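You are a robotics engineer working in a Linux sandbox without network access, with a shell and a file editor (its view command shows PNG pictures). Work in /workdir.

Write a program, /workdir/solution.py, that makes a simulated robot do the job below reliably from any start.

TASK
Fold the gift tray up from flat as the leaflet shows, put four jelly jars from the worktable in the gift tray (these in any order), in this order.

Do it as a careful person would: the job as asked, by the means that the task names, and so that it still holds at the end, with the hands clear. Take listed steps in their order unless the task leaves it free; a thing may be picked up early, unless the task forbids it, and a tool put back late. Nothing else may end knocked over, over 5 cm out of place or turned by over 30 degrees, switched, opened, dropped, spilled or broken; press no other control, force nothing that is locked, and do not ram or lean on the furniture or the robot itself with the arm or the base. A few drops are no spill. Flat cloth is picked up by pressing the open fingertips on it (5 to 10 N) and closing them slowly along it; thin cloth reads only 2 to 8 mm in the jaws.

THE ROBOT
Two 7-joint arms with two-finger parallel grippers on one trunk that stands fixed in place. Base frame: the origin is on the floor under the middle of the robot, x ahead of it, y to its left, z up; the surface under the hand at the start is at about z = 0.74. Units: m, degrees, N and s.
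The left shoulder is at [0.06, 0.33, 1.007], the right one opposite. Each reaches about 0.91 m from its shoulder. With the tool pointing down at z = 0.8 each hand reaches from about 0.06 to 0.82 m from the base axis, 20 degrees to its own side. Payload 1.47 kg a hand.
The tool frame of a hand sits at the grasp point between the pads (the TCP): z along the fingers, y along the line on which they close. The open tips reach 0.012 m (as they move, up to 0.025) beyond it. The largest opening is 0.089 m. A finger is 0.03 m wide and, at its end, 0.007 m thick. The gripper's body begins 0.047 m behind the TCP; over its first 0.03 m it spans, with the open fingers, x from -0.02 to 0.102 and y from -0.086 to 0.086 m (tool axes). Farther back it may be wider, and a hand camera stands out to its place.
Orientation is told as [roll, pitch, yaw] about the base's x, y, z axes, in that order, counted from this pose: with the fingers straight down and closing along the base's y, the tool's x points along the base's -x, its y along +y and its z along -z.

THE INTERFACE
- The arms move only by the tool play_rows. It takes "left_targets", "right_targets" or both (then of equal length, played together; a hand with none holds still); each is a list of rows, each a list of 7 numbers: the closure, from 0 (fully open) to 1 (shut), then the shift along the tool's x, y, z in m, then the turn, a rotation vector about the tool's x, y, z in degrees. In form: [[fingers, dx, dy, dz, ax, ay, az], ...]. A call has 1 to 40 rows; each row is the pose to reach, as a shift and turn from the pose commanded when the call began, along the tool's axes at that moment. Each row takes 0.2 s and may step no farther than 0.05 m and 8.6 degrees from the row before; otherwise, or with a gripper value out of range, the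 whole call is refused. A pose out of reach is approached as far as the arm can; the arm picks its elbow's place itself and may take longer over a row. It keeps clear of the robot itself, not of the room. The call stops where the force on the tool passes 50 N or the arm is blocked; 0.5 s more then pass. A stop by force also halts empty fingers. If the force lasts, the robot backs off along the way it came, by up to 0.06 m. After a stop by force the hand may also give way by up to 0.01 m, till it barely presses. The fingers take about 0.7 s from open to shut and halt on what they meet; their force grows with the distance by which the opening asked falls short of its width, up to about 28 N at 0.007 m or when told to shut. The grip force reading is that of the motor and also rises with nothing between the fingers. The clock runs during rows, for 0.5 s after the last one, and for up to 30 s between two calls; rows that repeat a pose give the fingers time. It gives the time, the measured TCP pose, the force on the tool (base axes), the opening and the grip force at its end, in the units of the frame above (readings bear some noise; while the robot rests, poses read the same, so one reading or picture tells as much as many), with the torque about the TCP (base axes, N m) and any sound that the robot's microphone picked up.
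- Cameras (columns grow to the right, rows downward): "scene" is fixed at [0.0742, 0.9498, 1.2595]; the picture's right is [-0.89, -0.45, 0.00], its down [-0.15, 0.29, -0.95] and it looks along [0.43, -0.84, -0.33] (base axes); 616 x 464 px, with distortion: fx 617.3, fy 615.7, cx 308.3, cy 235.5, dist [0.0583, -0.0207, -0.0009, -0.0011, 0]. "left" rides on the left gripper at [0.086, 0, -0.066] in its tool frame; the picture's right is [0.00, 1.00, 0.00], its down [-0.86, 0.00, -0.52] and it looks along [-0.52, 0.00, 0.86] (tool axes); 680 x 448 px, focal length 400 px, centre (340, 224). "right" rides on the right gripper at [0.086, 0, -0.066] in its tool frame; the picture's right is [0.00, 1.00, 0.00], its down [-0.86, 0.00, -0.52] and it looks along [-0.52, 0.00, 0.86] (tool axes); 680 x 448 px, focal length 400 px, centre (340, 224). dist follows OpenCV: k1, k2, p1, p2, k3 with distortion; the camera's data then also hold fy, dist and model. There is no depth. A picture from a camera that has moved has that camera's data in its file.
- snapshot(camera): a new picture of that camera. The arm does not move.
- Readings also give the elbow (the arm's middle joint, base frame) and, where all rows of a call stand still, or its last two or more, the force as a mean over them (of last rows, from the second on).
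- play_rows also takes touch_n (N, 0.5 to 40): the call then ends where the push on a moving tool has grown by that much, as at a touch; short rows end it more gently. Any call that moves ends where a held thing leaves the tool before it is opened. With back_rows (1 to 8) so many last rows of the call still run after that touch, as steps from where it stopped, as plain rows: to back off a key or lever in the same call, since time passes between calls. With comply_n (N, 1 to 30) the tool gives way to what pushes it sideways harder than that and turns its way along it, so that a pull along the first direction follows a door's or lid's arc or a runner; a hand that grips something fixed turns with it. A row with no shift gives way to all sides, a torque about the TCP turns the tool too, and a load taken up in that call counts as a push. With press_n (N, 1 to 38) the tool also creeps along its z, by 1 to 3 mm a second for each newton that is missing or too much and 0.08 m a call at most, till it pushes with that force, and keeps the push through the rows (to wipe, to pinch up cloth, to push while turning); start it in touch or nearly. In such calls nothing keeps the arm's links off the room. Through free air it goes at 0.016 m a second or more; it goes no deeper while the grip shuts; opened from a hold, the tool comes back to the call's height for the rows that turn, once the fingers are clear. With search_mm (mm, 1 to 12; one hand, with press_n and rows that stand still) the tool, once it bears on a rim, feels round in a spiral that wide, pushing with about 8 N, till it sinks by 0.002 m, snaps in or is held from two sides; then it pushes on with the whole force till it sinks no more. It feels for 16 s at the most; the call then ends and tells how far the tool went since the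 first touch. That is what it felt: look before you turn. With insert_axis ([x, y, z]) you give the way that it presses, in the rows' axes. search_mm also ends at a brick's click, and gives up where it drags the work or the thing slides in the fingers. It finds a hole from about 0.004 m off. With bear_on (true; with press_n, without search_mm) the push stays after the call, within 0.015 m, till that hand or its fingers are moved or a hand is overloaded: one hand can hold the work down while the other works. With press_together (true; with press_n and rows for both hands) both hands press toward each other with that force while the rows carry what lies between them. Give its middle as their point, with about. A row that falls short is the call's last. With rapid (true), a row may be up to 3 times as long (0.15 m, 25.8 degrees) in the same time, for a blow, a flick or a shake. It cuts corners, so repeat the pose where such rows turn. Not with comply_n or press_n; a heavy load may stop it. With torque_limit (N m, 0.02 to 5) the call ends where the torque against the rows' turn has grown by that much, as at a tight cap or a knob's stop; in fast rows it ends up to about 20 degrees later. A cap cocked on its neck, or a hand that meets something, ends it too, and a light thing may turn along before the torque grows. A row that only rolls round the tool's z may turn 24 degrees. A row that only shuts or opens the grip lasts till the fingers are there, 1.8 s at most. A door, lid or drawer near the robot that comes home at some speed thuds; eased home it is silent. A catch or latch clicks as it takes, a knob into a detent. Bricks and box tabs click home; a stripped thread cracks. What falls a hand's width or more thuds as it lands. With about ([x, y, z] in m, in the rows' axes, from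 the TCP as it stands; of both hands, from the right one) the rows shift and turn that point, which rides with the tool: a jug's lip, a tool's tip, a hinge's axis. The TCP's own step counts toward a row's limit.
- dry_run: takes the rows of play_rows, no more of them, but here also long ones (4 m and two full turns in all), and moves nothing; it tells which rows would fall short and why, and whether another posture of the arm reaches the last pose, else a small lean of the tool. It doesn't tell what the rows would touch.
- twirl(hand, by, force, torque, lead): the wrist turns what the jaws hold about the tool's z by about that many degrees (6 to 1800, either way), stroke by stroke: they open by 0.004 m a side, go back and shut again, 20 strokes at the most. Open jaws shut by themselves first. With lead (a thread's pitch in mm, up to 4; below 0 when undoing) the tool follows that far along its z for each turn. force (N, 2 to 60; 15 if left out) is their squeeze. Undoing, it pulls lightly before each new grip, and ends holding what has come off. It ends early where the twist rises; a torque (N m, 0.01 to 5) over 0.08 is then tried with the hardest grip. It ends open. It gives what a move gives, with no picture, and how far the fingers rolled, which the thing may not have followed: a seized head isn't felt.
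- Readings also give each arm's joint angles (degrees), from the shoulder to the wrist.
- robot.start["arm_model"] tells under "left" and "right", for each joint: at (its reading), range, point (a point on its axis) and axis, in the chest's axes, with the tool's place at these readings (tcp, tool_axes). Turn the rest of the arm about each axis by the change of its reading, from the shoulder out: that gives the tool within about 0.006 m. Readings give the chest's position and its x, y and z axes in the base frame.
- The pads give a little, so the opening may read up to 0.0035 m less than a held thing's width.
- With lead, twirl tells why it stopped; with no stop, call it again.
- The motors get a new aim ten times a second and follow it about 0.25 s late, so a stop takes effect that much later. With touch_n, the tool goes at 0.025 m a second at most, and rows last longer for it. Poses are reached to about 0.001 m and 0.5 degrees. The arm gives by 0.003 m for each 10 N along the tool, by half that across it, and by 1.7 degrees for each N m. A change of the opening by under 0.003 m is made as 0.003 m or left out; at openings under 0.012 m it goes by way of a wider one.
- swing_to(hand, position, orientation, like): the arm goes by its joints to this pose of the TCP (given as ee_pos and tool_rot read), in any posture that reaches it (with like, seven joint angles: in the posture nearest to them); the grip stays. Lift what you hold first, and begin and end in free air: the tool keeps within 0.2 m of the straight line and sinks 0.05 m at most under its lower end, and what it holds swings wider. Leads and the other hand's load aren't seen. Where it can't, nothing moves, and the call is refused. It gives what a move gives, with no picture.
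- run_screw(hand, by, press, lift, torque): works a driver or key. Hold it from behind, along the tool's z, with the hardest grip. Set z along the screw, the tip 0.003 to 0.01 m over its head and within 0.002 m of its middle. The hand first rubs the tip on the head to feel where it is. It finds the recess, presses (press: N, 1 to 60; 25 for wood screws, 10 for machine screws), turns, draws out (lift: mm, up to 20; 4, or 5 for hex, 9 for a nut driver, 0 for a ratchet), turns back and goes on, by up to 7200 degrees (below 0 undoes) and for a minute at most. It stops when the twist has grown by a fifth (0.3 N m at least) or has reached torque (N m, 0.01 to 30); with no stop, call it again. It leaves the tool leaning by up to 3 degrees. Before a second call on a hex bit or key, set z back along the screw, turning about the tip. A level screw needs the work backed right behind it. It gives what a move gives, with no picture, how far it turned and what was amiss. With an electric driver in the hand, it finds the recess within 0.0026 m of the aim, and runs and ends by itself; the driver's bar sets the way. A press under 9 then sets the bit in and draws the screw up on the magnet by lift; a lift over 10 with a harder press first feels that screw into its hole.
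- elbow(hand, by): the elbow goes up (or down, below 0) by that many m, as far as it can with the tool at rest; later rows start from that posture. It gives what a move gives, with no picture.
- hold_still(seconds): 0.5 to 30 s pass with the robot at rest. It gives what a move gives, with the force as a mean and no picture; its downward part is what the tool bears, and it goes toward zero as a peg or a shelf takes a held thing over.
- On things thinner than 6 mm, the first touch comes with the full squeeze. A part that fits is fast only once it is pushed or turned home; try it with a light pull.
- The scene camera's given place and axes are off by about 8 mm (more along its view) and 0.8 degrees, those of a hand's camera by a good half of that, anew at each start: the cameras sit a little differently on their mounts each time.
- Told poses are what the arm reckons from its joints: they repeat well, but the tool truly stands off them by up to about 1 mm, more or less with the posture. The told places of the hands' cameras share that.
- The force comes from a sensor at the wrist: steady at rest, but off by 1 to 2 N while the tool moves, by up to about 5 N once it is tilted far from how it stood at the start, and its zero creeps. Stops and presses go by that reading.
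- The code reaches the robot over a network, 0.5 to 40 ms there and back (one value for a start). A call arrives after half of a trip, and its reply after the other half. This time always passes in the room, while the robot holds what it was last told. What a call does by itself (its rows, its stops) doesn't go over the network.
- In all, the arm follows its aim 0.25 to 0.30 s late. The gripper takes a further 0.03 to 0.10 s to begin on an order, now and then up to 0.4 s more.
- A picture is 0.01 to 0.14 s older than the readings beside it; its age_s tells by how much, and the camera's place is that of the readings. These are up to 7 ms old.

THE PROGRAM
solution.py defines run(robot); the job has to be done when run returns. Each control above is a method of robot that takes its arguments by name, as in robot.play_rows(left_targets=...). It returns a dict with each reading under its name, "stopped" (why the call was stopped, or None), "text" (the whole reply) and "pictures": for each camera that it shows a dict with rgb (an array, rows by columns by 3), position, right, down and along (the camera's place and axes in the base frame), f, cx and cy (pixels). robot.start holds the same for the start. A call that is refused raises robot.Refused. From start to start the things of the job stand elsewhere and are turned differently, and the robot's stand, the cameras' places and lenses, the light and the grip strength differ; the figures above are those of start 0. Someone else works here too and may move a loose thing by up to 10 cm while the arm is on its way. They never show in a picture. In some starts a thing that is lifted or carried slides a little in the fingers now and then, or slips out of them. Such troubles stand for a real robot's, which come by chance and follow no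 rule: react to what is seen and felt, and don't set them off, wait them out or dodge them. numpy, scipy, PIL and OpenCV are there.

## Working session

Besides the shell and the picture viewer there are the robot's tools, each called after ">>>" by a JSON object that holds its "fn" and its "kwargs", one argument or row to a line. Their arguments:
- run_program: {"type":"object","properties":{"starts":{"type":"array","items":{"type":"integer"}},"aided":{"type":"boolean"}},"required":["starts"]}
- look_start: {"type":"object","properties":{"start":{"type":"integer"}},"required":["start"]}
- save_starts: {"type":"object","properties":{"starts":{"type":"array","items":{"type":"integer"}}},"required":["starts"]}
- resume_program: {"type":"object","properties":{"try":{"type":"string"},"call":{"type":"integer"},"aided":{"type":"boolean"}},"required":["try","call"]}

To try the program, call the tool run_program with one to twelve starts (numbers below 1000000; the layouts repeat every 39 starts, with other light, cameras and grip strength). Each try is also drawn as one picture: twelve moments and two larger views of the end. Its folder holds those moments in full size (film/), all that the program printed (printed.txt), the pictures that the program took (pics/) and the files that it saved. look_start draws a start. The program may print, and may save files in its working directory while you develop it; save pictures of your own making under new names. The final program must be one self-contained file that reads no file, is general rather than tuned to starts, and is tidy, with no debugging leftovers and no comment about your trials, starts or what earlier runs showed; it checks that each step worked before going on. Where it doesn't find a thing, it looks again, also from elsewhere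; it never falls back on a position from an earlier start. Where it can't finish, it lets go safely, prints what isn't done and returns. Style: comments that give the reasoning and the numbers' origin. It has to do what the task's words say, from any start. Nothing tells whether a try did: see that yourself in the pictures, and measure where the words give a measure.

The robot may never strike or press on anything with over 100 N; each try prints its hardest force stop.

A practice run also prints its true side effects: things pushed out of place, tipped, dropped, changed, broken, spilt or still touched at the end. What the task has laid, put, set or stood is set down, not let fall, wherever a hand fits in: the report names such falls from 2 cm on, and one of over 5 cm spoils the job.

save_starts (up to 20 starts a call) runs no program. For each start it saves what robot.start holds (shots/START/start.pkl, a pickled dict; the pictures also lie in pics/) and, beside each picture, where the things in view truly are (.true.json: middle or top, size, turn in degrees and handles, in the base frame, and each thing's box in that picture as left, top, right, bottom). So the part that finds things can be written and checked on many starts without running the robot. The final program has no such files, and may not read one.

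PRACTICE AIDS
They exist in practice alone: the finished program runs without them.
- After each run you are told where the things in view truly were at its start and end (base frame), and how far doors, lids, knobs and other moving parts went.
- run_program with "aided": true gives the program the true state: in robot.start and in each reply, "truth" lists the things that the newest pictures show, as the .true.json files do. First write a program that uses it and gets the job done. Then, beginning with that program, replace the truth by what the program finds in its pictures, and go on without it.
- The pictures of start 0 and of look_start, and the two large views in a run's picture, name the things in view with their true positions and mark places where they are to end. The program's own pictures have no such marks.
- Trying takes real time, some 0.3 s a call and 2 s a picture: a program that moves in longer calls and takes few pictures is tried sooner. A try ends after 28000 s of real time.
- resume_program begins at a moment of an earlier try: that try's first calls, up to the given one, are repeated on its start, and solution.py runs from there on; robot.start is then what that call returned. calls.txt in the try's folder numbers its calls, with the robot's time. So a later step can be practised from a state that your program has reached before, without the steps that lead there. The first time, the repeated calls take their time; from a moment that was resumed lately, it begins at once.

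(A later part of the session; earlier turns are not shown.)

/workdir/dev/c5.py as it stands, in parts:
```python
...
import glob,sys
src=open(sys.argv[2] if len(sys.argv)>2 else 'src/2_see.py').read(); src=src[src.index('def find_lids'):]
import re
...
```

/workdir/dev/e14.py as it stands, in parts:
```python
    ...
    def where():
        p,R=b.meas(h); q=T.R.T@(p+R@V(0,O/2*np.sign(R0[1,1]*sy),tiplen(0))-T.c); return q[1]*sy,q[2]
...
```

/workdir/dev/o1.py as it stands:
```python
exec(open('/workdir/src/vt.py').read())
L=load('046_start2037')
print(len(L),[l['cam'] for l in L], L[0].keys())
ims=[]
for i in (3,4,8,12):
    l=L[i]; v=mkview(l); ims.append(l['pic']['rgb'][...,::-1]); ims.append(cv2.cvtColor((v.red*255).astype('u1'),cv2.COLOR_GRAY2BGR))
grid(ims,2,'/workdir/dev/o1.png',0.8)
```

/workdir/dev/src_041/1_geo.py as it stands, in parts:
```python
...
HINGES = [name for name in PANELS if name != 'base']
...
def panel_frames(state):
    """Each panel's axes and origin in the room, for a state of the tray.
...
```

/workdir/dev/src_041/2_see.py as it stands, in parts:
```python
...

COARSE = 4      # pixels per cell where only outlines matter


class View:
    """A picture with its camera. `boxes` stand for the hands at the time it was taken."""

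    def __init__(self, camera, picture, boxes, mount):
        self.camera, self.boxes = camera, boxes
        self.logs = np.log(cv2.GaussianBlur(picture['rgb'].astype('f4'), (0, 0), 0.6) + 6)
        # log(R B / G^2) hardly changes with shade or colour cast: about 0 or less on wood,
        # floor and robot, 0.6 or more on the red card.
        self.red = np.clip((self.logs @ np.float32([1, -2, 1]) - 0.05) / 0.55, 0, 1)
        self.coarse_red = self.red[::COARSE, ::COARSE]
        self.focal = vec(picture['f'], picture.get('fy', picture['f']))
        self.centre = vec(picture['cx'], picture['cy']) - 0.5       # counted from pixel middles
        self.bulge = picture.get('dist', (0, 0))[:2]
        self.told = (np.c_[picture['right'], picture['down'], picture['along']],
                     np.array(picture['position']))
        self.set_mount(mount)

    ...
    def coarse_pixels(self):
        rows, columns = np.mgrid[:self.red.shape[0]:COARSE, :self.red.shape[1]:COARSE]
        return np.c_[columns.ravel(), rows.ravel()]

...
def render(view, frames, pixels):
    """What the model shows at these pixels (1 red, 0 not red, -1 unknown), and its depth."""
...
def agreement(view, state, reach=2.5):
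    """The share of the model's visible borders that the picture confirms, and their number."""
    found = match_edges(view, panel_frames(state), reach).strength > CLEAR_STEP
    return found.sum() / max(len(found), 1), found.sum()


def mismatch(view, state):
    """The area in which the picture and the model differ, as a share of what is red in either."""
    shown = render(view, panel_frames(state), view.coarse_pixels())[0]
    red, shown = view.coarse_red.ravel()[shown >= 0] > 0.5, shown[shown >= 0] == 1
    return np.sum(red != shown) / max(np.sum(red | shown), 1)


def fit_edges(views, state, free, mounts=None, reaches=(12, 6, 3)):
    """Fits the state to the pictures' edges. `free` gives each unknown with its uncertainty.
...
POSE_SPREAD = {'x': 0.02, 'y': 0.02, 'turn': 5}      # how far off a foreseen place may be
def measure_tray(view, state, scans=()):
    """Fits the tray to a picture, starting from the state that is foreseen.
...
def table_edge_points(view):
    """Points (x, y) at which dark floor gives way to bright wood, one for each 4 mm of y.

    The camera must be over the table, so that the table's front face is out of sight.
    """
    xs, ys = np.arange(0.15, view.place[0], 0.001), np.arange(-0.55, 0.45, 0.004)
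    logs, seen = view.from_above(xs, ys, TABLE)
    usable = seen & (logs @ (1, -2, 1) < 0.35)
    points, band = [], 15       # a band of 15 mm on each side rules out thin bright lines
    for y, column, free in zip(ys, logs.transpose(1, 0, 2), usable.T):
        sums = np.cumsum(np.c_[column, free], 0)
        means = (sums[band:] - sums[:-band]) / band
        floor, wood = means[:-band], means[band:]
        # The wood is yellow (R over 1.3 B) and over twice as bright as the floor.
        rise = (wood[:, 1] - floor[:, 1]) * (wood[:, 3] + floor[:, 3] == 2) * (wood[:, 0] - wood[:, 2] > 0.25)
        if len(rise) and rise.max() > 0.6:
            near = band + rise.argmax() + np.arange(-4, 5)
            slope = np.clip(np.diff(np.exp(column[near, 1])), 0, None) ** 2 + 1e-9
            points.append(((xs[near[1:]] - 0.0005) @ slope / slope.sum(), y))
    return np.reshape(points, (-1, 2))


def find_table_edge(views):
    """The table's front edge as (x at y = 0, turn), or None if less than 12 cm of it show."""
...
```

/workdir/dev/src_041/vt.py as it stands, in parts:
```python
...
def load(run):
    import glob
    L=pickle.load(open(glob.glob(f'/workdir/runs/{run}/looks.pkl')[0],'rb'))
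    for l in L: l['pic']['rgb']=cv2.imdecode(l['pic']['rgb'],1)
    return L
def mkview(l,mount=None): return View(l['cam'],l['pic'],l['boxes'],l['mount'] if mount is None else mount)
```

```bash
cd /workdir; cat > dev/o2.py <<'E'
exec(open('/workdir/src/vt.py').read())
runs=['046_start2037','046_start2026','046_start2009','046_start2008','046_start2006','046_start74']
ims=[]
def P(g,m): return np.clip((g*2).astype(int),0,511),np.clip(((1.3-m)*200).astype(int),0,359)
for k,run in enumerate(runs):
    L=load(run)
    for c,cam in enumerate(('left','right')):
        im=np.full((360,512,3),255,'u1')
        for m in np.arange(-.4,1.3,.2): im[int((1.3-m)*200)]=(200,200,200) if abs(m)>.01 else (0,0,0)
        for g in range(0,256,50): im[:,2*g]=200
        ls=[l for l in L if l['cam']==cam and l['truth']]
        ls=ls[::max(1,len(ls)//6)]
        for l in ls:
            v=mkview(l); st={**dict.fromkeys(HINGES,0),**l['truth']}
            sh=render(v,panel_frames(st),v.coarse_pixels())[0].reshape(v.coarse_red.shape)
            card=cv2.erode((sh==1).astype('u1'),np.ones((7,7)))>0; oth=cv2.erode((sh==0).astype('u1'),np.ones((7,7)))>0
            lg=v.logs[::4,::4]; m=lg@[1,-2,1]; g=np.exp(lg[...,1])-6
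            x,y=P(g[oth][::3],m[oth][::3]); im[y,x]=(255,0,0)
            x,y=P(g[card][::3],m[card][::3]); im[y,x]=(0,0,255)
        G=np.arange(30,256,.2); x,y=P(G,np.log(261/(G+6))); im[y,x]=(0,150,0)
        cv2.putText(im,run[9:]+cam,(300,20),0,.6,(0,0,0))
        ims.append(im)
cv2.imwrite('dev/o2.png',np.vstack([np.hstack(ims[i:i+3]) for i in range(0,12,3)]))
E
python3 dev/o2.py
```

```text
(no output)
```

View /workdir/dev/o2.png

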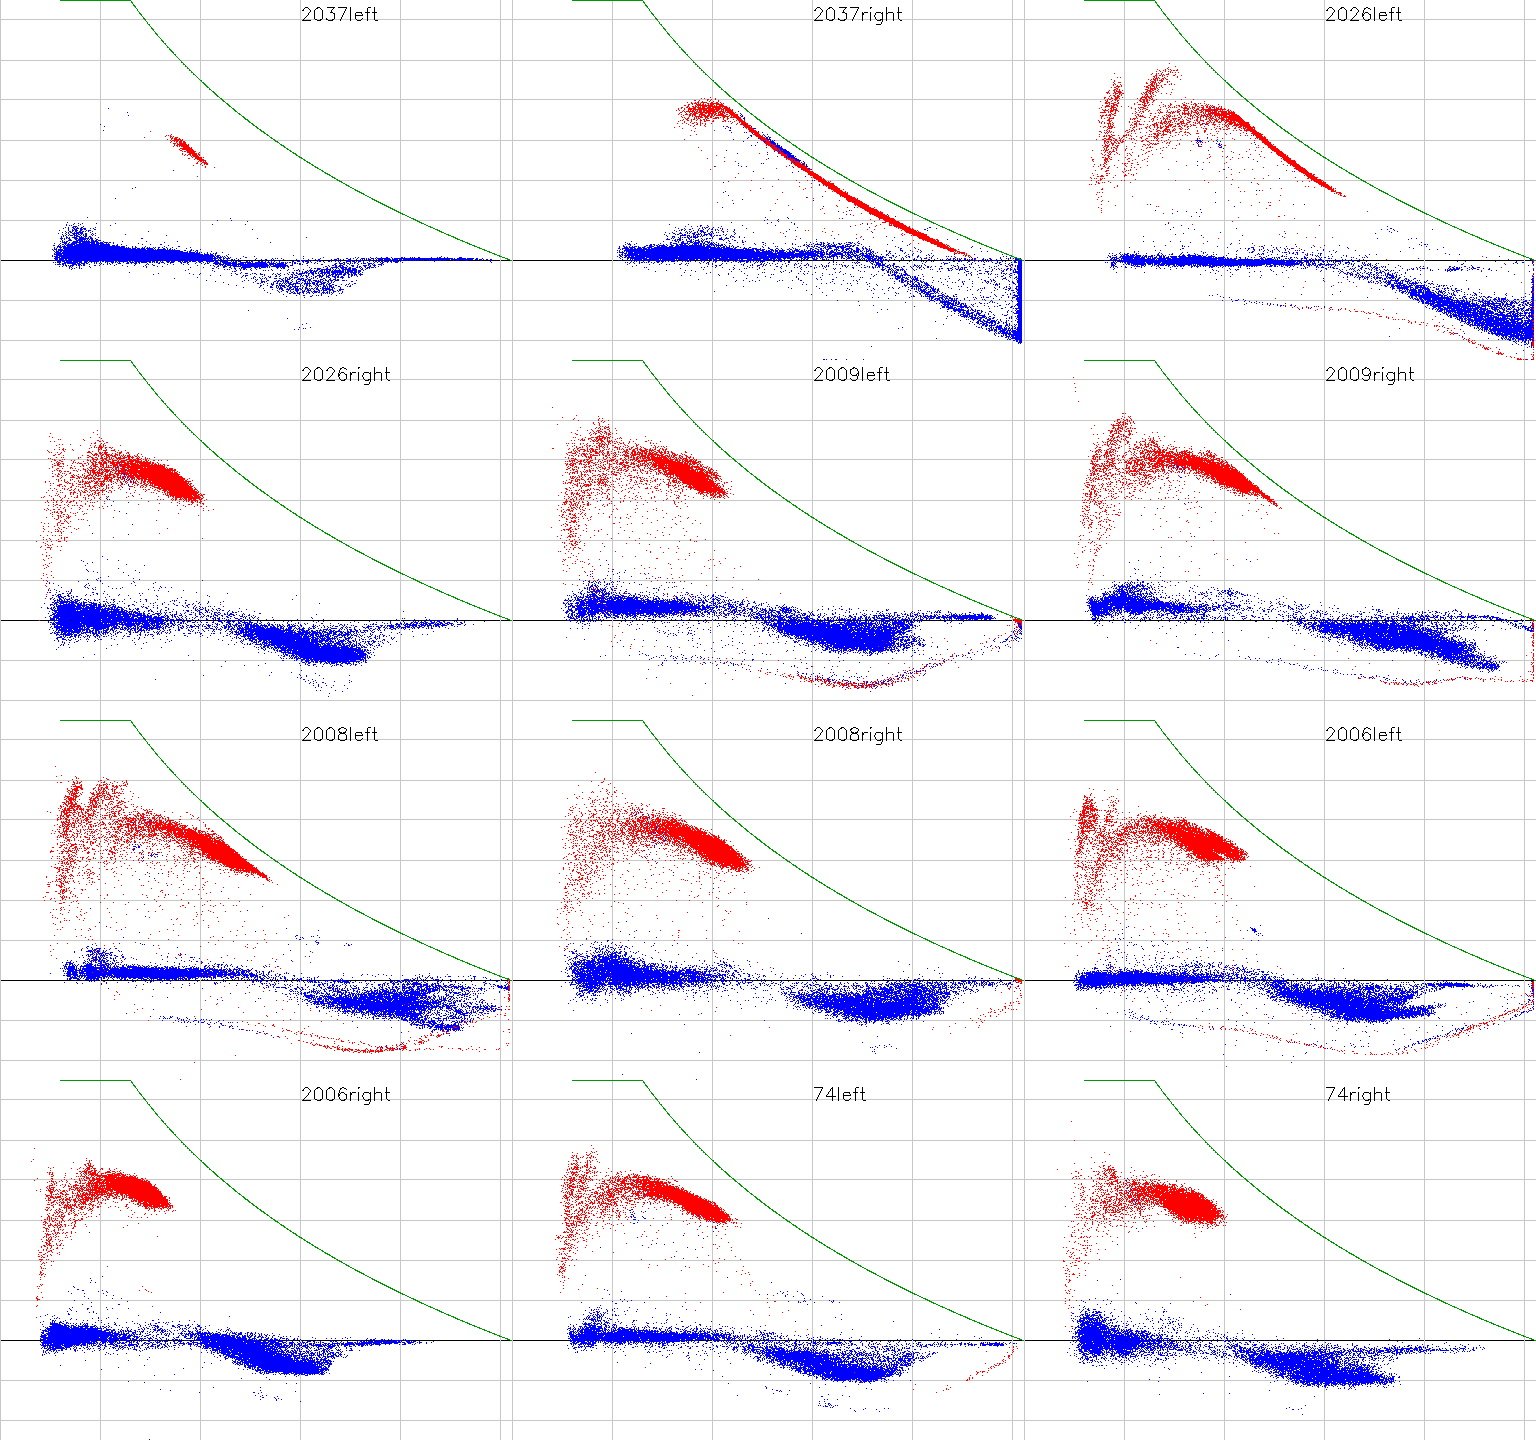

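```bash
cd /workdir; cp -r src dev/src_046; python3 - <<'E'
p='src/2_see.py'; s=open(p).read()
s=s.replace('''COARSE = 4      # pixels per cell where only outlines matter

''','''COARSE = 4      # pixels per cell where only outlines matter


def redness(logs):
    """1 on the red card and 0 elsewhere, from the logarithms of R, G and B.

    log(R B / G^2) hardly changes with shade or colour cast: it is about 0 or less on wood, floor
    and robot, and 0.6 or more on the card. But in an overexposed picture R stops at 255, and
    the card, whose B is 0.92 G, reads no more than that allows.
    """
    card = np.clip(np.log(0.92 * (255 + DARK)) - logs[..., 1], 0.1, 0.6)
    return np.clip(1.09 * (logs @ np.float32([1, -2, 1])) / card - 0.09, 0, 1)

''')
s=s.replace('''COARSE = 4      # pixels per cell where only outlines matter
''','''COARSE = 4      # pixels per cell where only outlines matter
DARK = 6        # added to the colours, so that the grain of dark pixels doesn't rule their ratios
''')
s=s.replace('''(0, 0), 0.6) + 6)
        # log(R B / G^2) hardly changes with shade or colour cast: about 0 or less on wood,
        # floor and robot, 0.6 or more on the red card.
        self.red = np.clip((self.logs @ np.float32([1, -2, 1]) - 0.05) / 0.55, 0, 1)
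''','''(0, 0), 0.6) + DARK)
        self.red = redness(self.logs)
''')
s=s.replace("usable = seen & (logs @ (1, -2, 1) < 0.35)","usable = seen & (redness(logs) < 0.55)")
open(p,'w').write(s)
E
diff dev/src_046/2_see.py src/2_see.py; python3 dev/o1.py; cat dev/c5.py; cat dev/s1.py
```

```text
4a5,16
> DARK = 6        # added to the colours, so that the grain of dark pixels doesn't rule their ratios
> 
> 
> def redness(logs):
>     """1 on the red card and 0 elsewhere, from the logarithms of R, G and B.
> 
>     log(R B / G^2) hardly changes with shade or colour cast: it is about 0 or less on wood, floor
>     and robot, and 0.6 or more on the card. But in an overexposed picture R stops at 255, and
>     the card, whose B is 0.92 G, reads no more than that allows.
>     """
>     card = np.clip(np.log(0.92 * (255 + DARK)) - logs[..., 1], 0.1, 0.6)
>     return np.clip(1.09 * (logs @ np.float32([1, -2, 1])) / card - 0.09, 0, 1)
12,15c24,25
<         self.logs = np.log(cv2.GaussianBlur(picture['rgb'].astype('f4'), (0, 0), 0.6) + 6)
<         # log(R B / G^2) hardly changes with shade or colour cast: about 0 or less on wood,
<         # floor and robot, 0.6 or more on the red card.
<         self.red = np.clip((self.logs @ np.float32([1, -2, 1]) - 0.05) / 0.55, 0, 1)
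---
>         self.logs = np.log(cv2.GaussianBlur(picture['rgb'].astype('f4'), (0, 0), 0.6) + DARK)
>         self.red = redness(self.logs)
255c265
<     usable = seen & (logs @ (1, -2, 1) < 0.35)
---
>     usable = seen & (redness(logs) < 0.55)
20 ['scene', 'left', 'right', 'right', 'right', 'scene', 'left', 'right', 'right', 'scene', 'left', 'right', 'right', 'scene', 'left', 'right', 'right', 'scene', 'left', 'right'] dict_keys(['call', 'tag', 'cam', 'pic', 'truth', 'things', 'boxes', 'mount', 'state', 'edge', 'job'])
exec(open('src/vt.py').read())
import glob,sys
src=open(sys.argv[2] if len(sys.argv)>2 else 'src/2_see.py').read(); src=src[src.index('def find_lids'):]
import re
src=re.sub(r'while score.max\(\) > \w+\.?\w*:','while score.max() > 0.3:',src).replace('lids.append(vec(xs @ weight.sum(1), ys @ weight.sum(0)) / weight.sum())','lids.append((vec(xs @ weight.sum(1), ys @ weight.sum(0)) / weight.sum(),score[i,j]))'); exec(src)
from multiprocessing import Pool
cv2.setNumThreads(1)
def one(a):
    d,gain=a; L=load(d[5:]); out=d[5:].ljust(12)
    def mk(l):
        l['pic']['rgb']=np.clip(l['pic']['rgb']*gain,0,255).astype('u1'); return mkview(l)
    for tag in ('survey','pick','count_jars'):
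        S=[l for l in L if l['tag']==tag and l['cam']!='scene']; lo=9; hi=0; err=0
        for g in ([S[:3]] if tag=='survey' else [[l] for l in (S[:4] if tag=='pick' else S[-2:])]):
            if not g: continue
            J=np.array([t['centre'] for l in g for t in l['things'] if t['name']=='jelly jar']).reshape(-1,3); J=J[(J[:,2]>.7695)==(tag=='count_jars')]
            if not len(J): continue
            F=find_lids([mk(l) for l in g],TABLE+JAR_HEIGHT+CARD*(tag=='count_jars'))
            if tag=='pick':
                c=g[0]['pic']['position']; J=J[[np.linalg.norm(J[:,:2]-c[:2],axis=1).argmin()]]
            for j in J:
                m=[(s,np.linalg.norm(p-j[:2])) for p,s in F if np.linalg.norm(p-j[:2])<.012] or [(0,0)]; lo=min(lo,m[0][0]); err=max(err,m[0][1])
            T=g[0]['truth']
            hi=max([hi]+[s for p,s in F if np.linalg.norm(J[:,:2]-p,axis=1).min()>.012 and tag!='pick' and (tag=='survey' or abs(p[0]-T['x'])<.066 and abs(p[1]-T['y'])<.108)])
        out+=' | %s %.2f f%.2f e%.1f'%(tag[:2],lo,hi,err*1e3)
    return out
D=[d for d in sorted(glob.glob('runs/037*'))]
with Pool(2) as p: print('\n'.join(p.map(one,[(d,float(sys.argv[1])) for d in D])))
exec(open('/workdir/src/vt.py').read())
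from multiprocessing import Pool
import glob
def one(s):
    S=pickle.load(open(f'/workdir/shots/{s}/start.pkl','rb'))
    views=[View(c,S['pictures'][c],boxes(S),np.zeros(6)) for c in ('scene','left','right')]
    T={x['name']:x for c in ('left','right','scene') for x in things(s,c)}
    g=T['gift tray']; tr=dict(x=g['centre'][0],y=g['centre'][1],turn=(g['yaw']+180)%180-90)
    st=search_tray(views,{k:0 for k in HINGES})
    e=np.array([st[k]-tr[k] for k in ('x','y','turn')])*(1000,1000,1)
    br=[np.median(S['pictures'][c]['rgb'].reshape(-1,3),0) for c in ('left','right')]
    sat=[(S['pictures'][c]['rgb'][...,0]>=253).mean() for c in ('left','right')]
    return s,e,[tr[k] for k in ('x','y','turn')],[S[h+'_joint angles'] for h in SIDE],[S[h+'_ee_pos'] for h in SIDE],[S[h+'_tool_rot'] for h in SIDE],br,sat
cv2.setNumThreads(1)
ids=sorted(int(f.split('/')[-1]) for f in glob.glob('/workdir/shots/*'))
R=Pool(2).map(one,ids); pickle.dump(R,open('/workdir/dev/s1.pkl','wb'))
E=np.array([r[1] for r in R]); print(len(R),'max err',np.abs(E).max(0),'rms',E.std(0))
for r in R:
    if np.hypot(*r[1][:2])>22 or abs(r[1][2])>5: print('bad',r[0],r[1])
P=np.array([r[2] for r in R]); print('pose',P.min(0),P.max(0))
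for k,h in enumerate(SIDE):
    Q=np.array([r[3][k] for r in R]); X=np.array([r[4][k] for r in R]); O=np.array([r[5][k] for r in R])
    print(h,Q.min(0),Q.max(0),X.min(0),X.max(0),np.abs(O).max(0))
    for r in R:
        q=r[3][k]
        if q[6]>0 or q[6]<-168 or abs(q[0])>135 or abs(q[2])>115: print('  odd',r[0],r[0]%39,np.round(q),r[4][k])
print('sat',sorted([(round(max(r[7]),2),r[0]) for r in R])[-10:])
print('dark',sorted([(min(b.sum() for b in r[6]),r[0]) for r in R])[:6])
```

View /workdir/dev/o1.png

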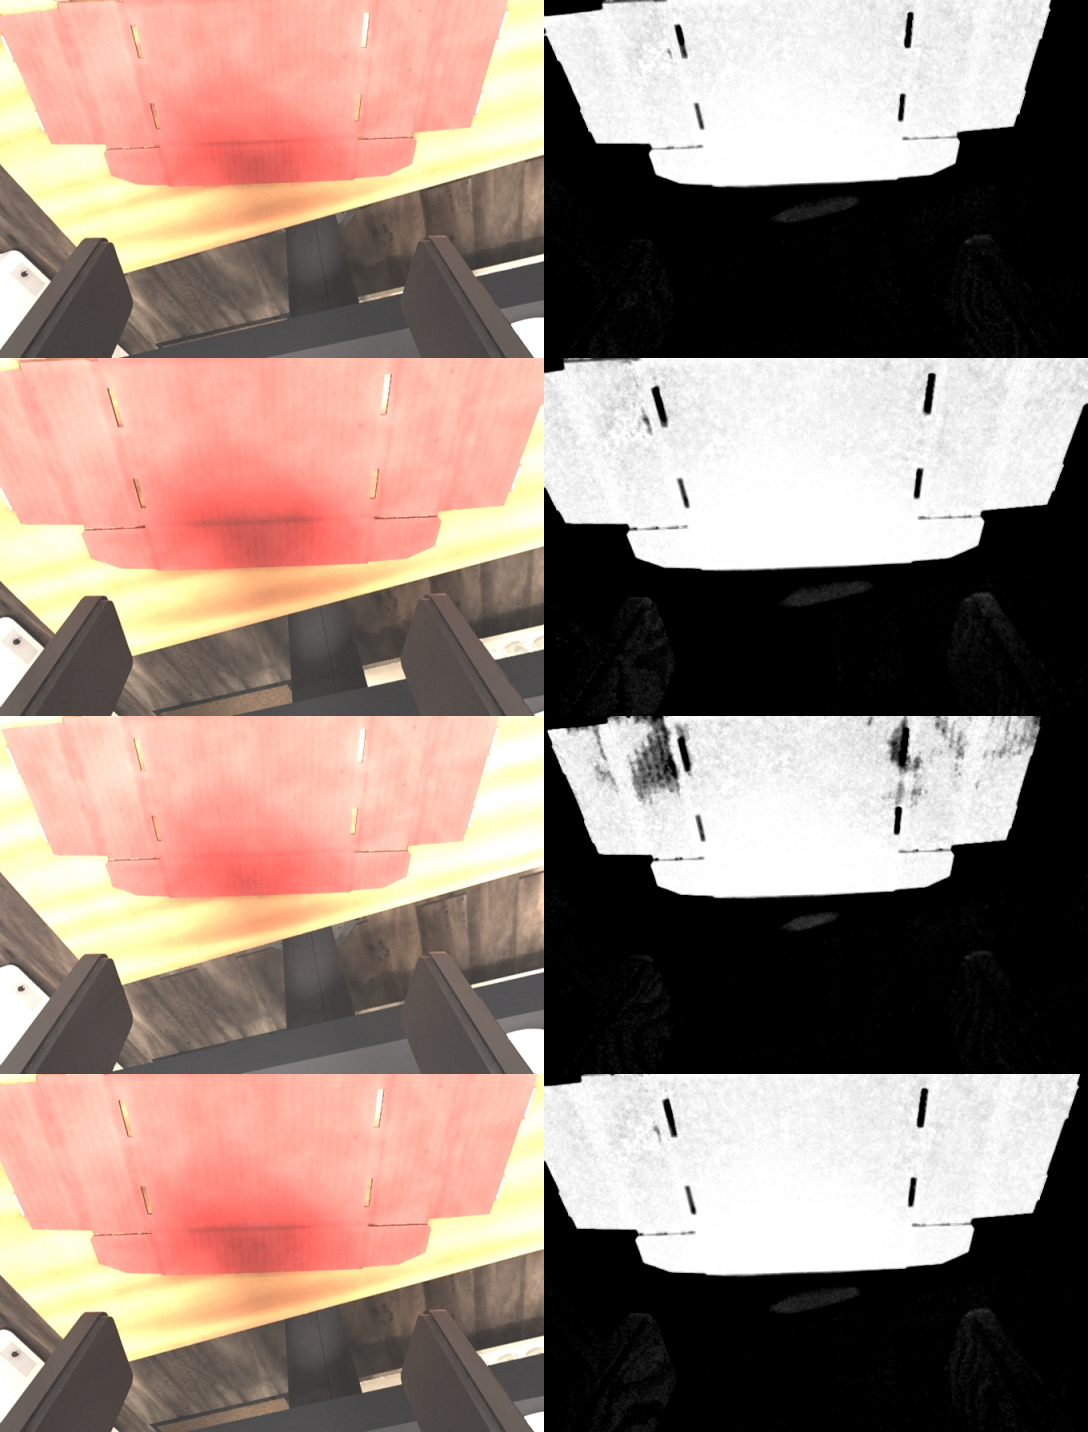

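```bash
cd /workdir; cat > dev/o3.py <<'E'
exec(open('/workdir/src/vt.py').read())
import glob,sys
from multiprocessing import Pool
cv2.setNumThreads(1)
gain=float(sys.argv[1])
def one(run):
    L=[l for l in load(run) if l['cam']!='scene' and l['truth'] and l['tag'] not in('survey','pick','count_jars','set_in','land','calibrate')]
    L=L[::max(1,len(L)//8)]; out=run[4:].ljust(11)
    for new in (0,1):
        R=[]
        for l in L:
            l=dict(l,pic=dict(l['pic'],rgb=np.clip(l['pic']['rgb']*gain,0,255).astype('u1')))
            v=mkview(l)
            if not new: v.red=np.clip((v.logs@np.float32([1,-2,1])-.05)/.55,0,1); v.coarse_red=v.red[::4,::4]
            tr={**dict.fromkeys(HINGES,0),**l['truth']}
            if agreement(v,tr,12)[1]<20 and new==0 and gain==1 and '2037' not in run: pass
            st=measure_tray(v,{**tr,'x':tr['x']+.003,'y':tr['y']-.003})
            sh=render(v,panel_frames(st),v.coarse_pixels())[0].reshape(v.coarse_red.shape)
            oth=cv2.erode((sh==0).astype('u1'),np.ones((5,5)))>0
            R.append((*agreement(v,st,3),np.hypot(st['x']-tr['x'],st['y']-tr['y'])*1000,max(abs(st[h]-tr[h]) for h in HINGES),mismatch(v,st),100*(v.coarse_red[oth]>.5).mean()))
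        R=np.array(R); out+=' | sh %.2f/%.2f e %.1f a %.1f mm %.2f fr %.2f'%(R[:,0].min(),np.median(R[:,0]),np.median(R[:,2]),np.median(R[:,3]),np.median(R[:,4]),R[:,5].max())
    return out
with Pool(2) as p: print('\n'.join(p.map(one,[d[5:] for d in sorted(glob.glob('runs/046*'))])))
E
time python3 dev/o3.py 1; python3 dev/o3.py 1.7
```

```text
start2006   | sh 0.96/0.99 e 1.6 a 0.9 mm 0.01 fr 0.11 | sh 0.94/0.96 e 1.6 a 0.9 mm 0.01 fr 0.11
start2008   | sh 0.83/0.96 e 1.4 a 1.6 mm 0.02 fr 2.80 | sh 0.84/0.96 e 1.4 a 1.6 mm 0.02 fr 3.10
start2009   | sh 0.94/0.99 e 0.8 a 1.1 mm 0.02 fr 0.05 | sh 0.91/0.97 e 0.8 a 1.1 mm 0.02 fr 0.05
start2012   | sh 0.90/0.99 e 1.1 a 1.6 mm 0.02 fr 0.79 | sh 0.87/0.99 e 1.0 a 1.6 mm 0.02 fr 0.79
start2022   | sh 0.75/0.99 e 1.1 a 0.9 mm 0.01 fr 0.04 | sh 0.79/0.96 e 1.1 a 1.0 mm 0.01 fr 0.04
start2023   | sh 0.89/0.99 e 1.1 a 1.4 mm 0.02 fr 0.01 | sh 0.86/0.98 e 1.1 a 1.4 mm 0.02 fr 0.23
start2026   | sh 0.96/0.99 e 1.3 a 1.2 mm 0.02 fr 2.54 | sh 0.95/0.98 e 1.3 a 1.3 mm 0.02 fr 2.98
start2032   | sh 0.95/0.99 e 1.6 a 1.5 mm 0.01 fr 2.80 | sh 0.86/0.97 e 1.7 a 1.4 mm 0.01 fr 2.80
start2037   | sh 0.00/0.30 e 5.0 a 0.0 mm 0.69 fr 5.30 | sh 0.00/0.57 e 4.7 a 0.0 mm 0.04 fr 5.49
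start2062   | sh 0.91/0.99 e 3.1 a 1.5 mm 0.01 fr 0.28 | sh 0.87/0.99 e 3.1 a 1.4 mm 0.01 fr 0.69
start74     | sh 0.56/0.97 e 1.5 a 1.1 mm 0.02 fr 2.44 | sh 0.56/0.97 e 1.5 a 0.9 mm 0.02 fr 2.48
start77     | sh 0.78/0.96 e 1.9 a 1.6 mm 0.02 fr 1.05 | sh 0.74/0.96 e 1.7 a 1.6 mm 0.02 fr 1.05
start2006   | sh 0.95/0.99 e 1.6 a 1.0 mm 0.02 fr 0.11 | sh 0.95/0.99 e 1.7 a 1.0 mm 0.02 fr 0.16
start2008   | sh 0.08/0.70 e 1.7 a 1.8 mm 0.43 fr 2.69 | sh 0.59/0.92 e 1.2 a 1.1 mm 0.02 fr 2.88
start2009   | sh 0.75/0.85 e 0.9 a 1.1 mm 0.07 fr 0.05 | sh 0.90/0.97 e 0.8 a 1.1 mm 0.02 fr 0.18
start2012   | sh 0.79/0.95 e 1.2 a 1.9 mm 0.06 fr 0.77 | sh 0.89/0.99 e 1.1 a 1.3 mm 0.02 fr 1.41
start2022   | sh 0.13/0.78 e 1.8 a 1.2 mm 0.51 fr 0.04 | sh 0.55/0.95 e 1.8 a 0.9 mm 0.02 fr 0.35
start2023   | sh 0.35/0.91 e 1.4 a 1.3 mm 0.34 fr 0.01 | sh 0.93/0.99 e 1.2 a 1.2 mm 0.01 fr 2.15
start2026   | sh 0.00/0.69 e 1.3 a 1.9 mm 0.61 fr 1.31 | sh 0.12/0.86 e 1.8 a 1.3 mm 0.27 fr 2.56
start2032   | sh 0.39/0.79 e 1.8 a 1.5 mm 0.54 fr 2.76 | sh 0.94/0.97 e 1.6 a 1.0 mm 0.02 fr 3.70
start2037   | sh 0.00/0.03 e 5.4 a 0.0 mm 0.96 fr 0.35 | sh 0.00/0.13 e 5.9 a 0.0 mm 0.87 fr 2.42
start2062   | sh 0.36/0.76 e 3.6 a 1.2 mm 0.48 fr 0.20 | sh 0.86/0.97 e 3.2 a 1.1 mm 0.02 fr 1.91
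start74     | sh 0.45/0.96 e 1.5 a 1.2 mm 0.08 fr 2.42 | sh 0.65/0.98 e 1.5 a 1.4 mm 0.02 fr 2.61
start77     | sh 0.10/0.80 e 1.9 a 1.3 mm 0.51 fr 1.03 | sh 0.74/0.93 e 2.0 a 1.7 mm 0.03 fr 1.17
real	1m13.072s
user	2m22.950s
sys	0m0.422s
```

>>> {"fn": "save_starts", "kwargs": {
  "starts": [3000,3001,3002,3003,3004,3005,3006,3007,3008,3009,3010,3011,3012,3013,3014,3015,3016,3017,3018,3019]
}}

```text
shots/3000: start.pkl, pics/000_scene.true.json, pics/000_right.true.json, pics/000_left.true.json
shots/3001: start.pkl, pics/000_scene.true.json, pics/000_right.true.json, pics/000_left.true.json
shots/3002: start.pkl, pics/000_scene.true.json, pics/000_right.true.json, pics/000_left.true.json
shots/3003: start.pkl, pics/000_scene.true.json, pics/000_right.true.json, pics/000_left.true.json
shots/3004: start.pkl, pics/000_scene.true.json, pics/000_right.true.json, pics/000_left.true.json
shots/3005: start.pkl, pics/000_scene.true.json, pics/000_right.true.json, pics/000_left.true.json
shots/3006: start.pkl, pics/000_scene.true.json, pics/000_right.true.json, pics/000_left.true.json
shots/3007: start.pkl, pics/000_scene.true.json, pics/000_right.true.json, pics/000_left.true.json
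shots/3008: start.pkl, pics/000_scene.true.json, pics/000_right.true.json, pics/000_left.true.json
shots/3009: start.pkl, pics/000_scene.true.json, pics/000_right.true.json, pics/000_left.true.json
shots/3010: start.pkl, pics/000_scene.true.json, pics/000_right.true.json, pics/000_left.true.json
shots/3011: start.pkl, pics/000_scene.true.json, pics/000_right.true.json, pics/000_left.true.json
shots/3012: start.pkl, pics/000_scene.true.json, pics/000_right.true.json, pics/000_left.true.json
shots/3013: start.pkl, pics/000_scene.true.json, pics/000_right.true.json, pics/000_left.true.json
shots/3014: start.pkl, pics/000_scene.true.json, pics/000_right.true.json, pics/000_left.true.json
shots/3015: start.pkl, pics/000_scene.true.json, pics/000_right.true.json, pics/000_left.true.json
shots/3016: start.pkl, pics/000_scene.true.json, pics/000_right.true.json, pics/000_left.true.json
shots/3017: start.pkl, pics/000_scene.true.json, pics/000_right.true.json, pics/000_left.true.json
shots/3018: start.pkl, pics/000_scene.true.json, pics/000_right.true.json, pics/000_left.true.json
shots/3019: start.pkl, pics/000_scene.true.json, pics/000_right.true.json, pics/000_left.true.json
```

```bash
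cd /workdir; cat > dev/o4.py <<'E'
exec(open('/workdir/src/vt.py').read())
import glob
rows=[]
for d in sorted(glob.glob('shots/*')):
    S=pickle.load(open(d+'/start.pkl','rb'))
    for c in ('left','right'):
        rgb=cv2.GaussianBlur(S['pictures'][c]['rgb'].astype('f4'),(0,0),.6); R,G,B=rgb.transpose(2,0,1)
        card=(R>1.5*G)&(B>.8*G)&(R>80); card=cv2.erode(card.astype('u1'),np.ones((9,9)))>0
        hot=R>=240
        rows.append((hot.mean(),d[6:],c[0],np.percentile(R[hot],[10,50,90]) if hot.sum()>2000 else None,np.median(B[card]/G[card]) if card.sum()>500 else np.nan))
rows.sort(key=lambda r:-r[0])
for r in rows[:16]: print(r)
print(np.nanpercentile([r[4] for r in rows],[0,1,10,50,90,99,100]))
E
python3 dev/o4.py
```

```text
(np.float64(0.6645122111344538), '2037', 'r', array([253.4015, 254.6946, 254.9927]), np.float32(0.93818074))
(np.float64(0.6057904411764706), '2057', 'r', array([243.1884, 251.4014, 254.8627]), np.float32(0.8832034))
(np.float64(0.5882287289915966), '27', 'r', array([246.171 , 253.5932, 254.881 ]), np.float32(0.8996673))
(np.float64(0.5739134716386555), '2009', 'r', array([247.2547, 254.446 , 254.9717]), np.float32(0.89584327))
(np.float64(0.5709197741596639), '2077', 'r', array([245.8753, 253.9598, 254.9165]), np.float32(0.8563009))
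(np.float64(0.5645187762605042), '3015', 'r', array([247.5363, 254.6912, 254.9978]), np.float32(0.87182796))
(np.float64(0.5544774159663866), '2026', 'l', array([253.3203, 254.7754, 254.9974]), np.float32(0.8679339))
(np.float64(0.5508862920168067), '2025', 'r', array([244.9937, 253.8346, 254.932 ]), np.float32(0.8759171))
(np.float64(0.5289357930672269), '17', 'r', array([242.5186, 250.809 , 254.7985]), np.float32(0.8713875))
(np.float64(0.5121914390756303), '19', 'r', array([244.3606, 253.8416, 254.9345]), np.float32(0.87783766))
(np.float64(0.507937237394958), '1', 'l', array([246.6196, 253.8969, 254.9046]), np.float32(0.87954754))
(np.float64(0.4858981092436975), '2008', 'l', array([250.7575, 254.6138, 254.9906]), np.float32(0.8844198))
(np.float64(0.4809644170168067), '3004', 'l', array([244.0887, 252.7768, 254.8807]), np.float32(0.84927666))
(np.float64(0.4625295430672269), '2004', 'l', array([252.2271, 254.7524, 254.9978]), np.float32(0.87019527))
(np.float64(0.46137736344537816), '2077', 'l', array([243.8696, 252.133 , 254.8896]), np.float32(0.86597294))
(np.float64(0.46104910714285713), '2038', 'r', array([249.5698, 254.4448, 254.9683]), np.float32(0.9863833))
[0.8109 0.8232 0.8496 0.887  0.9245 0.9562 0.9864]
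```

```bash
cd /workdir; python3 - <<'E'
p='src/2_see.py'; s=open(p).read()
a=s.index('def redness'); b=s.index('class View')
s=s[:a]+'''def redness(logs):
    """1 on the red card and 0 elsewhere, from the logarithms of R, G and B.

    log(R B / G^2) hardly changes with shade or colour cast: it is about 0 or less on wood, floor
    and robot, and 0.6 or more on the card. But where R is overexposed the card turns pink and
    reads less; it is then known by its B of 0.89 G, as the wood's is 0.7 G.
    """
    red, green, blue = np.moveaxis(logs, -1, 0)
    card = np.where(red > np.log(248 + DARK), np.clip(red - green + np.log(0.89), 0.1, 0.6), 0.6)
    return np.clip(1.09 * (red + blue - 2 * green) / card - 0.09, 0, 1)


'''+s[b:]
open(p,'w').write(s)
E
python3 dev/o3.py 1;  python3 dev/o3.py 1.7 | cut -c1-12,60-
cat > dev/o5.py <<'E'
exec(open('/workdir/src/vt.py').read())
L=load('046_start2037')
for i,l in enumerate(L):
    if l['cam']=='right' and i in (3,4,8,12,16):
        v=mkview(l); m={'right':np.zeros(6)}
        st=fit_edges([v],l['state'],POSE_SPREAD,m,reaches=(20,12,6)); st=measure_tray(v,st)
        print(i,agreement(v,st,3),[round((st[k]-l['truth'][k])*f,1) for k,f in (('x',1000),('y',1000),('turn',1))],find_table_edge([v]),len(table_edge_points(v)))
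E
python3 dev/o5.py
```

```text
start2006   | sh 0.96/0.99 e 1.6 a 0.9 mm 0.01 fr 0.11 | sh 0.96/0.99 e 1.6 a 0.9 mm 0.01 fr 0.11
start2008   | sh 0.83/0.96 e 1.4 a 1.6 mm 0.02 fr 2.80 | sh 0.84/0.97 e 1.4 a 1.6 mm 0.02 fr 2.80
start2009   | sh 0.94/0.99 e 0.8 a 1.1 mm 0.02 fr 0.05 | sh 0.94/0.99 e 0.8 a 1.1 mm 0.02 fr 0.05
start2012   | sh 0.90/0.99 e 1.1 a 1.6 mm 0.02 fr 0.79 | sh 0.90/0.99 e 1.1 a 1.6 mm 0.02 fr 0.79
start2022   | sh 0.75/0.99 e 1.1 a 0.9 mm 0.01 fr 0.04 | sh 0.71/0.98 e 1.1 a 0.9 mm 0.01 fr 0.04
start2023   | sh 0.89/0.99 e 1.1 a 1.4 mm 0.02 fr 0.01 | sh 0.89/0.99 e 1.1 a 1.4 mm 0.02 fr 0.01
start2026   | sh 0.96/0.99 e 1.3 a 1.2 mm 0.02 fr 2.54 | sh 0.95/0.99 e 1.3 a 1.2 mm 0.02 fr 3.12
start2032   | sh 0.95/0.99 e 1.6 a 1.5 mm 0.01 fr 2.80 | sh 0.95/0.99 e 1.6 a 1.5 mm 0.01 fr 2.80
start2037   | sh 0.00/0.30 e 5.0 a 0.0 mm 0.69 fr 5.30 | sh 0.00/0.57 e 4.9 a 0.0 mm 0.04 fr 5.48
start2062   | sh 0.91/0.99 e 3.1 a 1.5 mm 0.01 fr 0.28 | sh 0.91/0.99 e 3.1 a 1.5 mm 0.01 fr 0.29
start74     | sh 0.56/0.97 e 1.5 a 1.1 mm 0.02 fr 2.44 | sh 0.59/0.97 e 1.5 a 1.1 mm 0.02 fr 2.44
start77     | sh 0.78/0.96 e 1.9 a 1.6 mm 0.02 fr 1.05 | sh 0.77/0.96 e 1.9 a 1.6 mm 0.02 fr 1.05
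start2006    0.94/0.99 e 1.6 a 0.9 mm 0.02 fr 0.15
start2008    0.60/0.92 e 1.2 a 1.1 mm 0.02 fr 2.77
start2009    0.91/0.98 e 0.8 a 1.1 mm 0.02 fr 0.15
start2012    0.89/0.99 e 1.1 a 1.4 mm 0.02 fr 1.38
start2022    0.55/0.95 e 1.8 a 0.9 mm 0.03 fr 0.18
start2023    0.96/0.99 e 1.2 a 1.2 mm 0.02 fr 1.50
start2026    0.13/0.84 e 1.9 a 1.7 mm 0.25 fr 2.55
start2032    0.94/0.98 e 1.5 a 1.2 mm 0.02 fr 3.56
start2037    0.00/0.13 e 5.8 a 0.0 mm 0.87 fr 2.39
start2062    0.85/0.97 e 3.0 a 1.2 mm 0.02 fr 1.43
start74      0.65/0.97 e 1.5 a 1.3 mm 0.02 fr 2.56
start77      0.74/0.93 e 2.0 a 1.6 mm 0.03 fr 1.15
3 (np.float64(0.9962121212121212), np.int64(263)) [np.float64(6.8), np.float64(-1.3), np.float64(0.5)] (np.float64(0.42710486442947954), np.float64(0.39076324251967726)) 112
4 (np.float64(0.9817351598173516), np.int64(215)) [np.float64(7.5), np.float64(-2.2), np.float64(0.5)] (np.float64(0.42825528936078205), np.float64(0.3144193713620887)) 104
8 (np.float64(0.9368029739776952), np.int64(252)) [np.float64(6.5), np.float64(0.2), np.float64(0.7)] (np.float64(0.4262067542030872), np.float64(0.5664553467159423)) 74
12 (np.float64(0.9873417721518988), np.int64(234)) [np.float64(7.0), np.float64(-1.7), np.float64(0.5)] (np.float64(0.42736913112017316), np.float64(0.372630802287395)) 111
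16 (np.float64(0.17269076305220885), np.int64(43)) [np.float64(91.0), np.float64(-12.9), np.float64(91.0)] None 17
```

```bash
cd /workdir; sed "s/runs\/037\*/runs\/046*/; s/D=\[d for d in \(.*\)\]/D=[d for d in \1 if '2037' not in d]/" dev/c5.py > dev/c6.py; python3 dev/c6.py 1; echo; python3 dev/c6.py 1.35; echo; python3 dev/c6.py 1.7
```

```text
046_start2006 | su 0.97 f0.45 e2.9 | pi 1.00 f0.00 e1.9 | co 1.00 f0.00 e2.6
046_start2008 | su 0.95 f0.48 e2.5 | pi 0.79 f0.00 e1.1 | co 1.00 f0.00 e1.7
046_start2009 | su 0.95 f0.40 e2.5 | pi 1.00 f0.00 e2.6 | co 1.00 f0.00 e1.2
046_start2012 | su 0.98 f0.52 e2.3 | pi 0.92 f0.00 e1.7 | co 1.00 f0.00 e0.8
046_start2022 | su 0.94 f0.43 e2.6 | pi 0.82 f0.00 e2.5 | co 1.00 f0.00 e2.0
046_start2023 | su 0.85 f0.40 e3.2 | pi 0.76 f0.00 e1.6 | co 1.00 f0.00 e1.8
046_start2026 | su 0.75 f0.53 e3.6 | pi 0.82 f0.00 e3.1 | co 1.00 f0.00 e2.3
046_start2032 | su 0.76 f0.44 e2.1 | pi 0.63 f0.00 e1.2 | co 1.00 f0.00 e2.2
046_start2062 | su 0.89 f0.50 e3.1 | pi 0.78 f0.00 e2.4 | co 1.00 f0.00 e1.9
046_start74  | su 0.94 f0.45 e2.7 | pi 1.00 f0.00 e1.6 | co 1.00 f0.00 e1.6
046_start77  | su 0.97 f0.48 e4.8 | pi 1.00 f0.00 e2.1 | co 1.00 f0.00 e3.4

046_start2006 | su 0.95 f0.52 e2.9 | pi 0.77 f0.00 e1.3 | co 1.00 f0.00 e1.9
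046_start2008 | su 0.84 f0.61 e2.6 | pi 0.53 f0.00 e1.7 | co 1.00 f0.00 e1.4
046_start2009 | su 0.90 f0.56 e2.9 | pi 0.32 f0.00 e2.4 | co 1.00 f0.00 e1.1
046_start2012 | su 0.97 f0.63 e2.3 | pi 0.50 f0.00 e3.4 | co 1.00 f0.00 e1.3
046_start2022 | su 0.74 f0.53 e3.3 | pi 0.63 f0.00 e2.3 | co 0.99 f0.36 e1.9
046_start2023 | su 0.56 f0.48 e4.4 | pi 0.00 f0.00 e3.0 | co 1.00 f0.00 e2.0
046_start2026 | su 0.52 f0.51 e4.2 | pi 0.00 f0.00 e2.2 | co 0.98 f0.51 e2.1
046_start2032 | su 0.55 f0.49 e2.7 | pi 0.39 f0.00 e1.6 | co 1.00 f0.39 e1.7
046_start2062 | su 0.74 f0.50 e4.7 | pi 0.00 f0.00 e3.8 | co 1.00 f0.00 e1.9
046_start74  | su 0.91 f0.50 e2.8 | pi 0.99 f0.00 e1.5 | co 1.00 f0.00 e1.5
046_start77  | su 0.63 f0.50 e5.8 | pi 0.70 f0.00 e2.2 | co 1.00 f0.00 e2.7

046_start2006 | su 0.70 f0.48 e3.0 | pi 0.43 f0.00 e1.4 | co 1.00 f0.34 e1.8
046_start2008 | su 0.52 f0.50 e4.0 | pi 0.00 f0.00 e3.2 | co 0.97 f0.60 e1.3
046_start2009 | su 0.73 f0.49 e3.1 | pi 0.00 f0.00 e3.0 | co 1.00 f0.00 e1.1
046_start2012 | su 0.64 f0.54 e3.0 | pi 0.00 f0.00 e1.8 | co 1.00 f0.40 e0.5
046_start2022 | su 0.43 f0.50 e7.2 | pi 0.00 f0.00 e2.2 | co 0.89 f0.66 e2.1
046_start2023 | su 0.37 f0.38 e8.7 | pi 0.00 f0.00 e3.4 | co 0.98 f0.62 e1.8
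046_start2026 | su 0.41 f0.44 e10.3 | pi 0.00 f0.00 e1.9 | co 0.73 f0.74 e2.2
046_start2032 | su 0.41 f0.49 e7.8 | pi 0.00 f0.00 e1.7 | co 0.93 f0.64 e1.6
046_start2062 | su 0.52 f0.40 e4.6 | pi 0.00 f0.00 e2.9 | co 1.00 f0.64 e1.9
046_start74  | su 0.61 f0.60 e3.1 | pi 0.53 f0.00 e2.7 | co 1.00 f0.00 e1.4
046_start77  | su 0.43 f0.40 e8.7 | pi 0.00 f0.00 e2.4 | co 0.94 f0.62 e2.7
```

>>> {"fn": "save_starts", "kwargs": {
  "starts": [3020,3021,3022,3023,3024,3025,3026,3027,3028,3029,3030,3031,3032,3033,3034,3035,3036,3037,3038,3039]
}}

```text
shots/3020: start.pkl, pics/000_scene.true.json, pics/000_right.true.json, pics/000_left.true.json
shots/3021: start.pkl, pics/000_scene.true.json, pics/000_right.true.json, pics/000_left.true.json
shots/3022: start.pkl, pics/000_scene.true.json, pics/000_right.true.json, pics/000_left.true.json
shots/3023: start.pkl, pics/000_scene.true.json, pics/000_right.true.json, pics/000_left.true.json
shots/3024: start.pkl, pics/000_scene.true.json, pics/000_right.true.json, pics/000_left.true.json
shots/3025: start.pkl, pics/000_scene.true.json, pics/000_right.true.json, pics/000_left.true.json
shots/3026: start.pkl, pics/000_scene.true.json, pics/000_right.true.json, pics/000_left.true.json
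shots/3027: start.pkl, pics/000_scene.true.json, pics/000_right.true.json, pics/000_left.true.json
shots/3028: start.pkl, pics/000_scene.true.json, pics/000_right.true.json, pics/000_left.true.json
shots/3029: start.pkl, pics/000_scene.true.json, pics/000_right.true.json, pics/000_left.true.json
shots/3030: start.pkl, pics/000_scene.true.json, pics/000_right.true.json, pics/000_left.true.json
shots/3031: start.pkl, pics/000_scene.true.json, pics/000_right.true.json, pics/000_left.true.json
shots/3032: start.pkl, pics/000_scene.true.json, pics/000_right.true.json, pics/000_left.true.json
shots/3033: start.pkl, pics/000_scene.true.json, pics/000_right.true.json, pics/000_left.true.json
shots/3034: start.pkl, pics/000_scene.true.json, pics/000_right.true.json, pics/000_left.true.json
shots/3035: start.pkl, pics/000_scene.true.json, pics/000_right.true.json, pics/000_left.true.json
shots/3036: start.pkl, pics/000_scene.true.json, pics/000_right.true.json, pics/000_left.true.json
shots/3037: start.pkl, pics/000_scene.true.json, pics/000_right.true.json, pics/000_left.true.json
shots/3038: start.pkl, pics/000_scene.true.json, pics/000_right.true.json, pics/000_left.true.json
shots/3039: start.pkl, pics/000_scene.true.json, pics/000_right.true.json, pics/000_left.true.json
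```

>>> {"fn": "save_starts", "kwargs": {
  "starts": [3040,3041,3042,3043,3044,3045,3046,3047,3048,3049,3050,3051,3052,3053,3054,3055,3056,3057,3058,3059]
}}

```text
shots/3040: start.pkl, pics/000_scene.true.json, pics/000_right.true.json, pics/000_left.true.json
shots/3041: start.pkl, pics/000_scene.true.json, pics/000_right.true.json, pics/000_left.true.json
shots/3042: start.pkl, pics/000_scene.true.json, pics/000_right.true.json, pics/000_left.true.json
shots/3043: start.pkl, pics/000_scene.true.json, pics/000_right.true.json, pics/000_left.true.json
shots/3044: start.pkl, pics/000_scene.true.json, pics/000_right.true.json, pics/000_left.true.json
shots/3045: start.pkl, pics/000_scene.true.json, pics/000_right.true.json, pics/000_left.true.json
shots/3046: start.pkl, pics/000_scene.true.json, pics/000_right.true.json, pics/000_left.true.json
shots/3047: start.pkl, pics/000_scene.true.json, pics/000_right.true.json, pics/000_left.true.json
shots/3048: start.pkl, pics/000_scene.true.json, pics/000_right.true.json, pics/000_left.true.json
shots/3049: start.pkl, pics/000_scene.true.json, pics/000_right.true.json, pics/000_left.true.json
shots/3050: start.pkl, pics/000_scene.true.json, pics/000_right.true.json, pics/000_left.true.json
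shots/3051: start.pkl, pics/000_scene.true.json, pics/000_right.true.json, pics/000_left.true.json
shots/3052: start.pkl, pics/000_scene.true.json, pics/000_right.true.json, pics/000_left.true.json
shots/3053: start.pkl, pics/000_scene.true.json, pics/000_right.true.json, pics/000_left.true.json
shots/3054: start.pkl, pics/000_scene.true.json, pics/000_right.true.json, pics/000_left.true.json
shots/3055: start.pkl, pics/000_scene.true.json, pics/000_right.true.json, pics/000_left.true.json
shots/3056: start.pkl, pics/000_scene.true.json, pics/000_right.true.json, pics/000_left.true.json
shots/3057: start.pkl, pics/000_scene.true.json, pics/000_right.true.json, pics/000_left.true.json
shots/3058: start.pkl, pics/000_scene.true.json, pics/000_right.true.json, pics/000_left.true.json
shots/3059: start.pkl, pics/000_scene.true.json, pics/000_right.true.json, pics/000_left.true.json
```

>>> {"fn": "save_starts", "kwargs": {
  "starts": [3060,3061,3062,3063,3064,3065,3066,3067,3068,3069,3070,3071,3072,3073,3074,3075,3076,3077,3078,3079]
}}

```text
shots/3060: start.pkl, pics/000_scene.true.json, pics/000_right.true.json, pics/000_left.true.json
shots/3061: start.pkl, pics/000_scene.true.json, pics/000_right.true.json, pics/000_left.true.json
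shots/3062: start.pkl, pics/000_scene.true.json, pics/000_right.true.json, pics/000_left.true.json
shots/3063: start.pkl, pics/000_scene.true.json, pics/000_right.true.json, pics/000_left.true.json
shots/3064: start.pkl, pics/000_scene.true.json, pics/000_right.true.json, pics/000_left.true.json
shots/3065: start.pkl, pics/000_scene.true.json, pics/000_right.true.json, pics/000_left.true.json
shots/3066: start.pkl, pics/000_scene.true.json, pics/000_right.true.json, pics/000_left.true.json
shots/3067: start.pkl, pics/000_scene.true.json, pics/000_right.true.json, pics/000_left.true.json
shots/3068: start.pkl, pics/000_scene.true.json, pics/000_right.true.json, pics/000_left.true.json
shots/3069: start.pkl, pics/000_scene.true.json, pics/000_right.true.json, pics/000_left.true.json
shots/3070: start.pkl, pics/000_scene.true.json, pics/000_right.true.json, pics/000_left.true.json
shots/3071: start.pkl, pics/000_scene.true.json, pics/000_right.true.json, pics/000_left.true.json
shots/3072: start.pkl, pics/000_scene.true.json, pics/000_right.true.json, pics/000_left.true.json
shots/3073: start.pkl, pics/000_scene.true.json, pics/000_right.true.json, pics/000_left.true.json
shots/3074: start.pkl, pics/000_scene.true.json, pics/000_right.true.json, pics/000_left.true.json
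shots/3075: start.pkl, pics/000_scene.true.json, pics/000_right.true.json, pics/000_left.true.json
shots/3076: start.pkl, pics/000_scene.true.json, pics/000_right.true.json, pics/000_left.true.json
shots/3077: start.pkl, pics/000_scene.true.json, pics/000_right.true.json, pics/000_left.true.json
shots/3078: start.pkl, pics/000_scene.true.json, pics/000_right.true.json, pics/000_left.true.json
shots/3079: start.pkl, pics/000_scene.true.json, pics/000_right.true.json, pics/000_left.true.json
```

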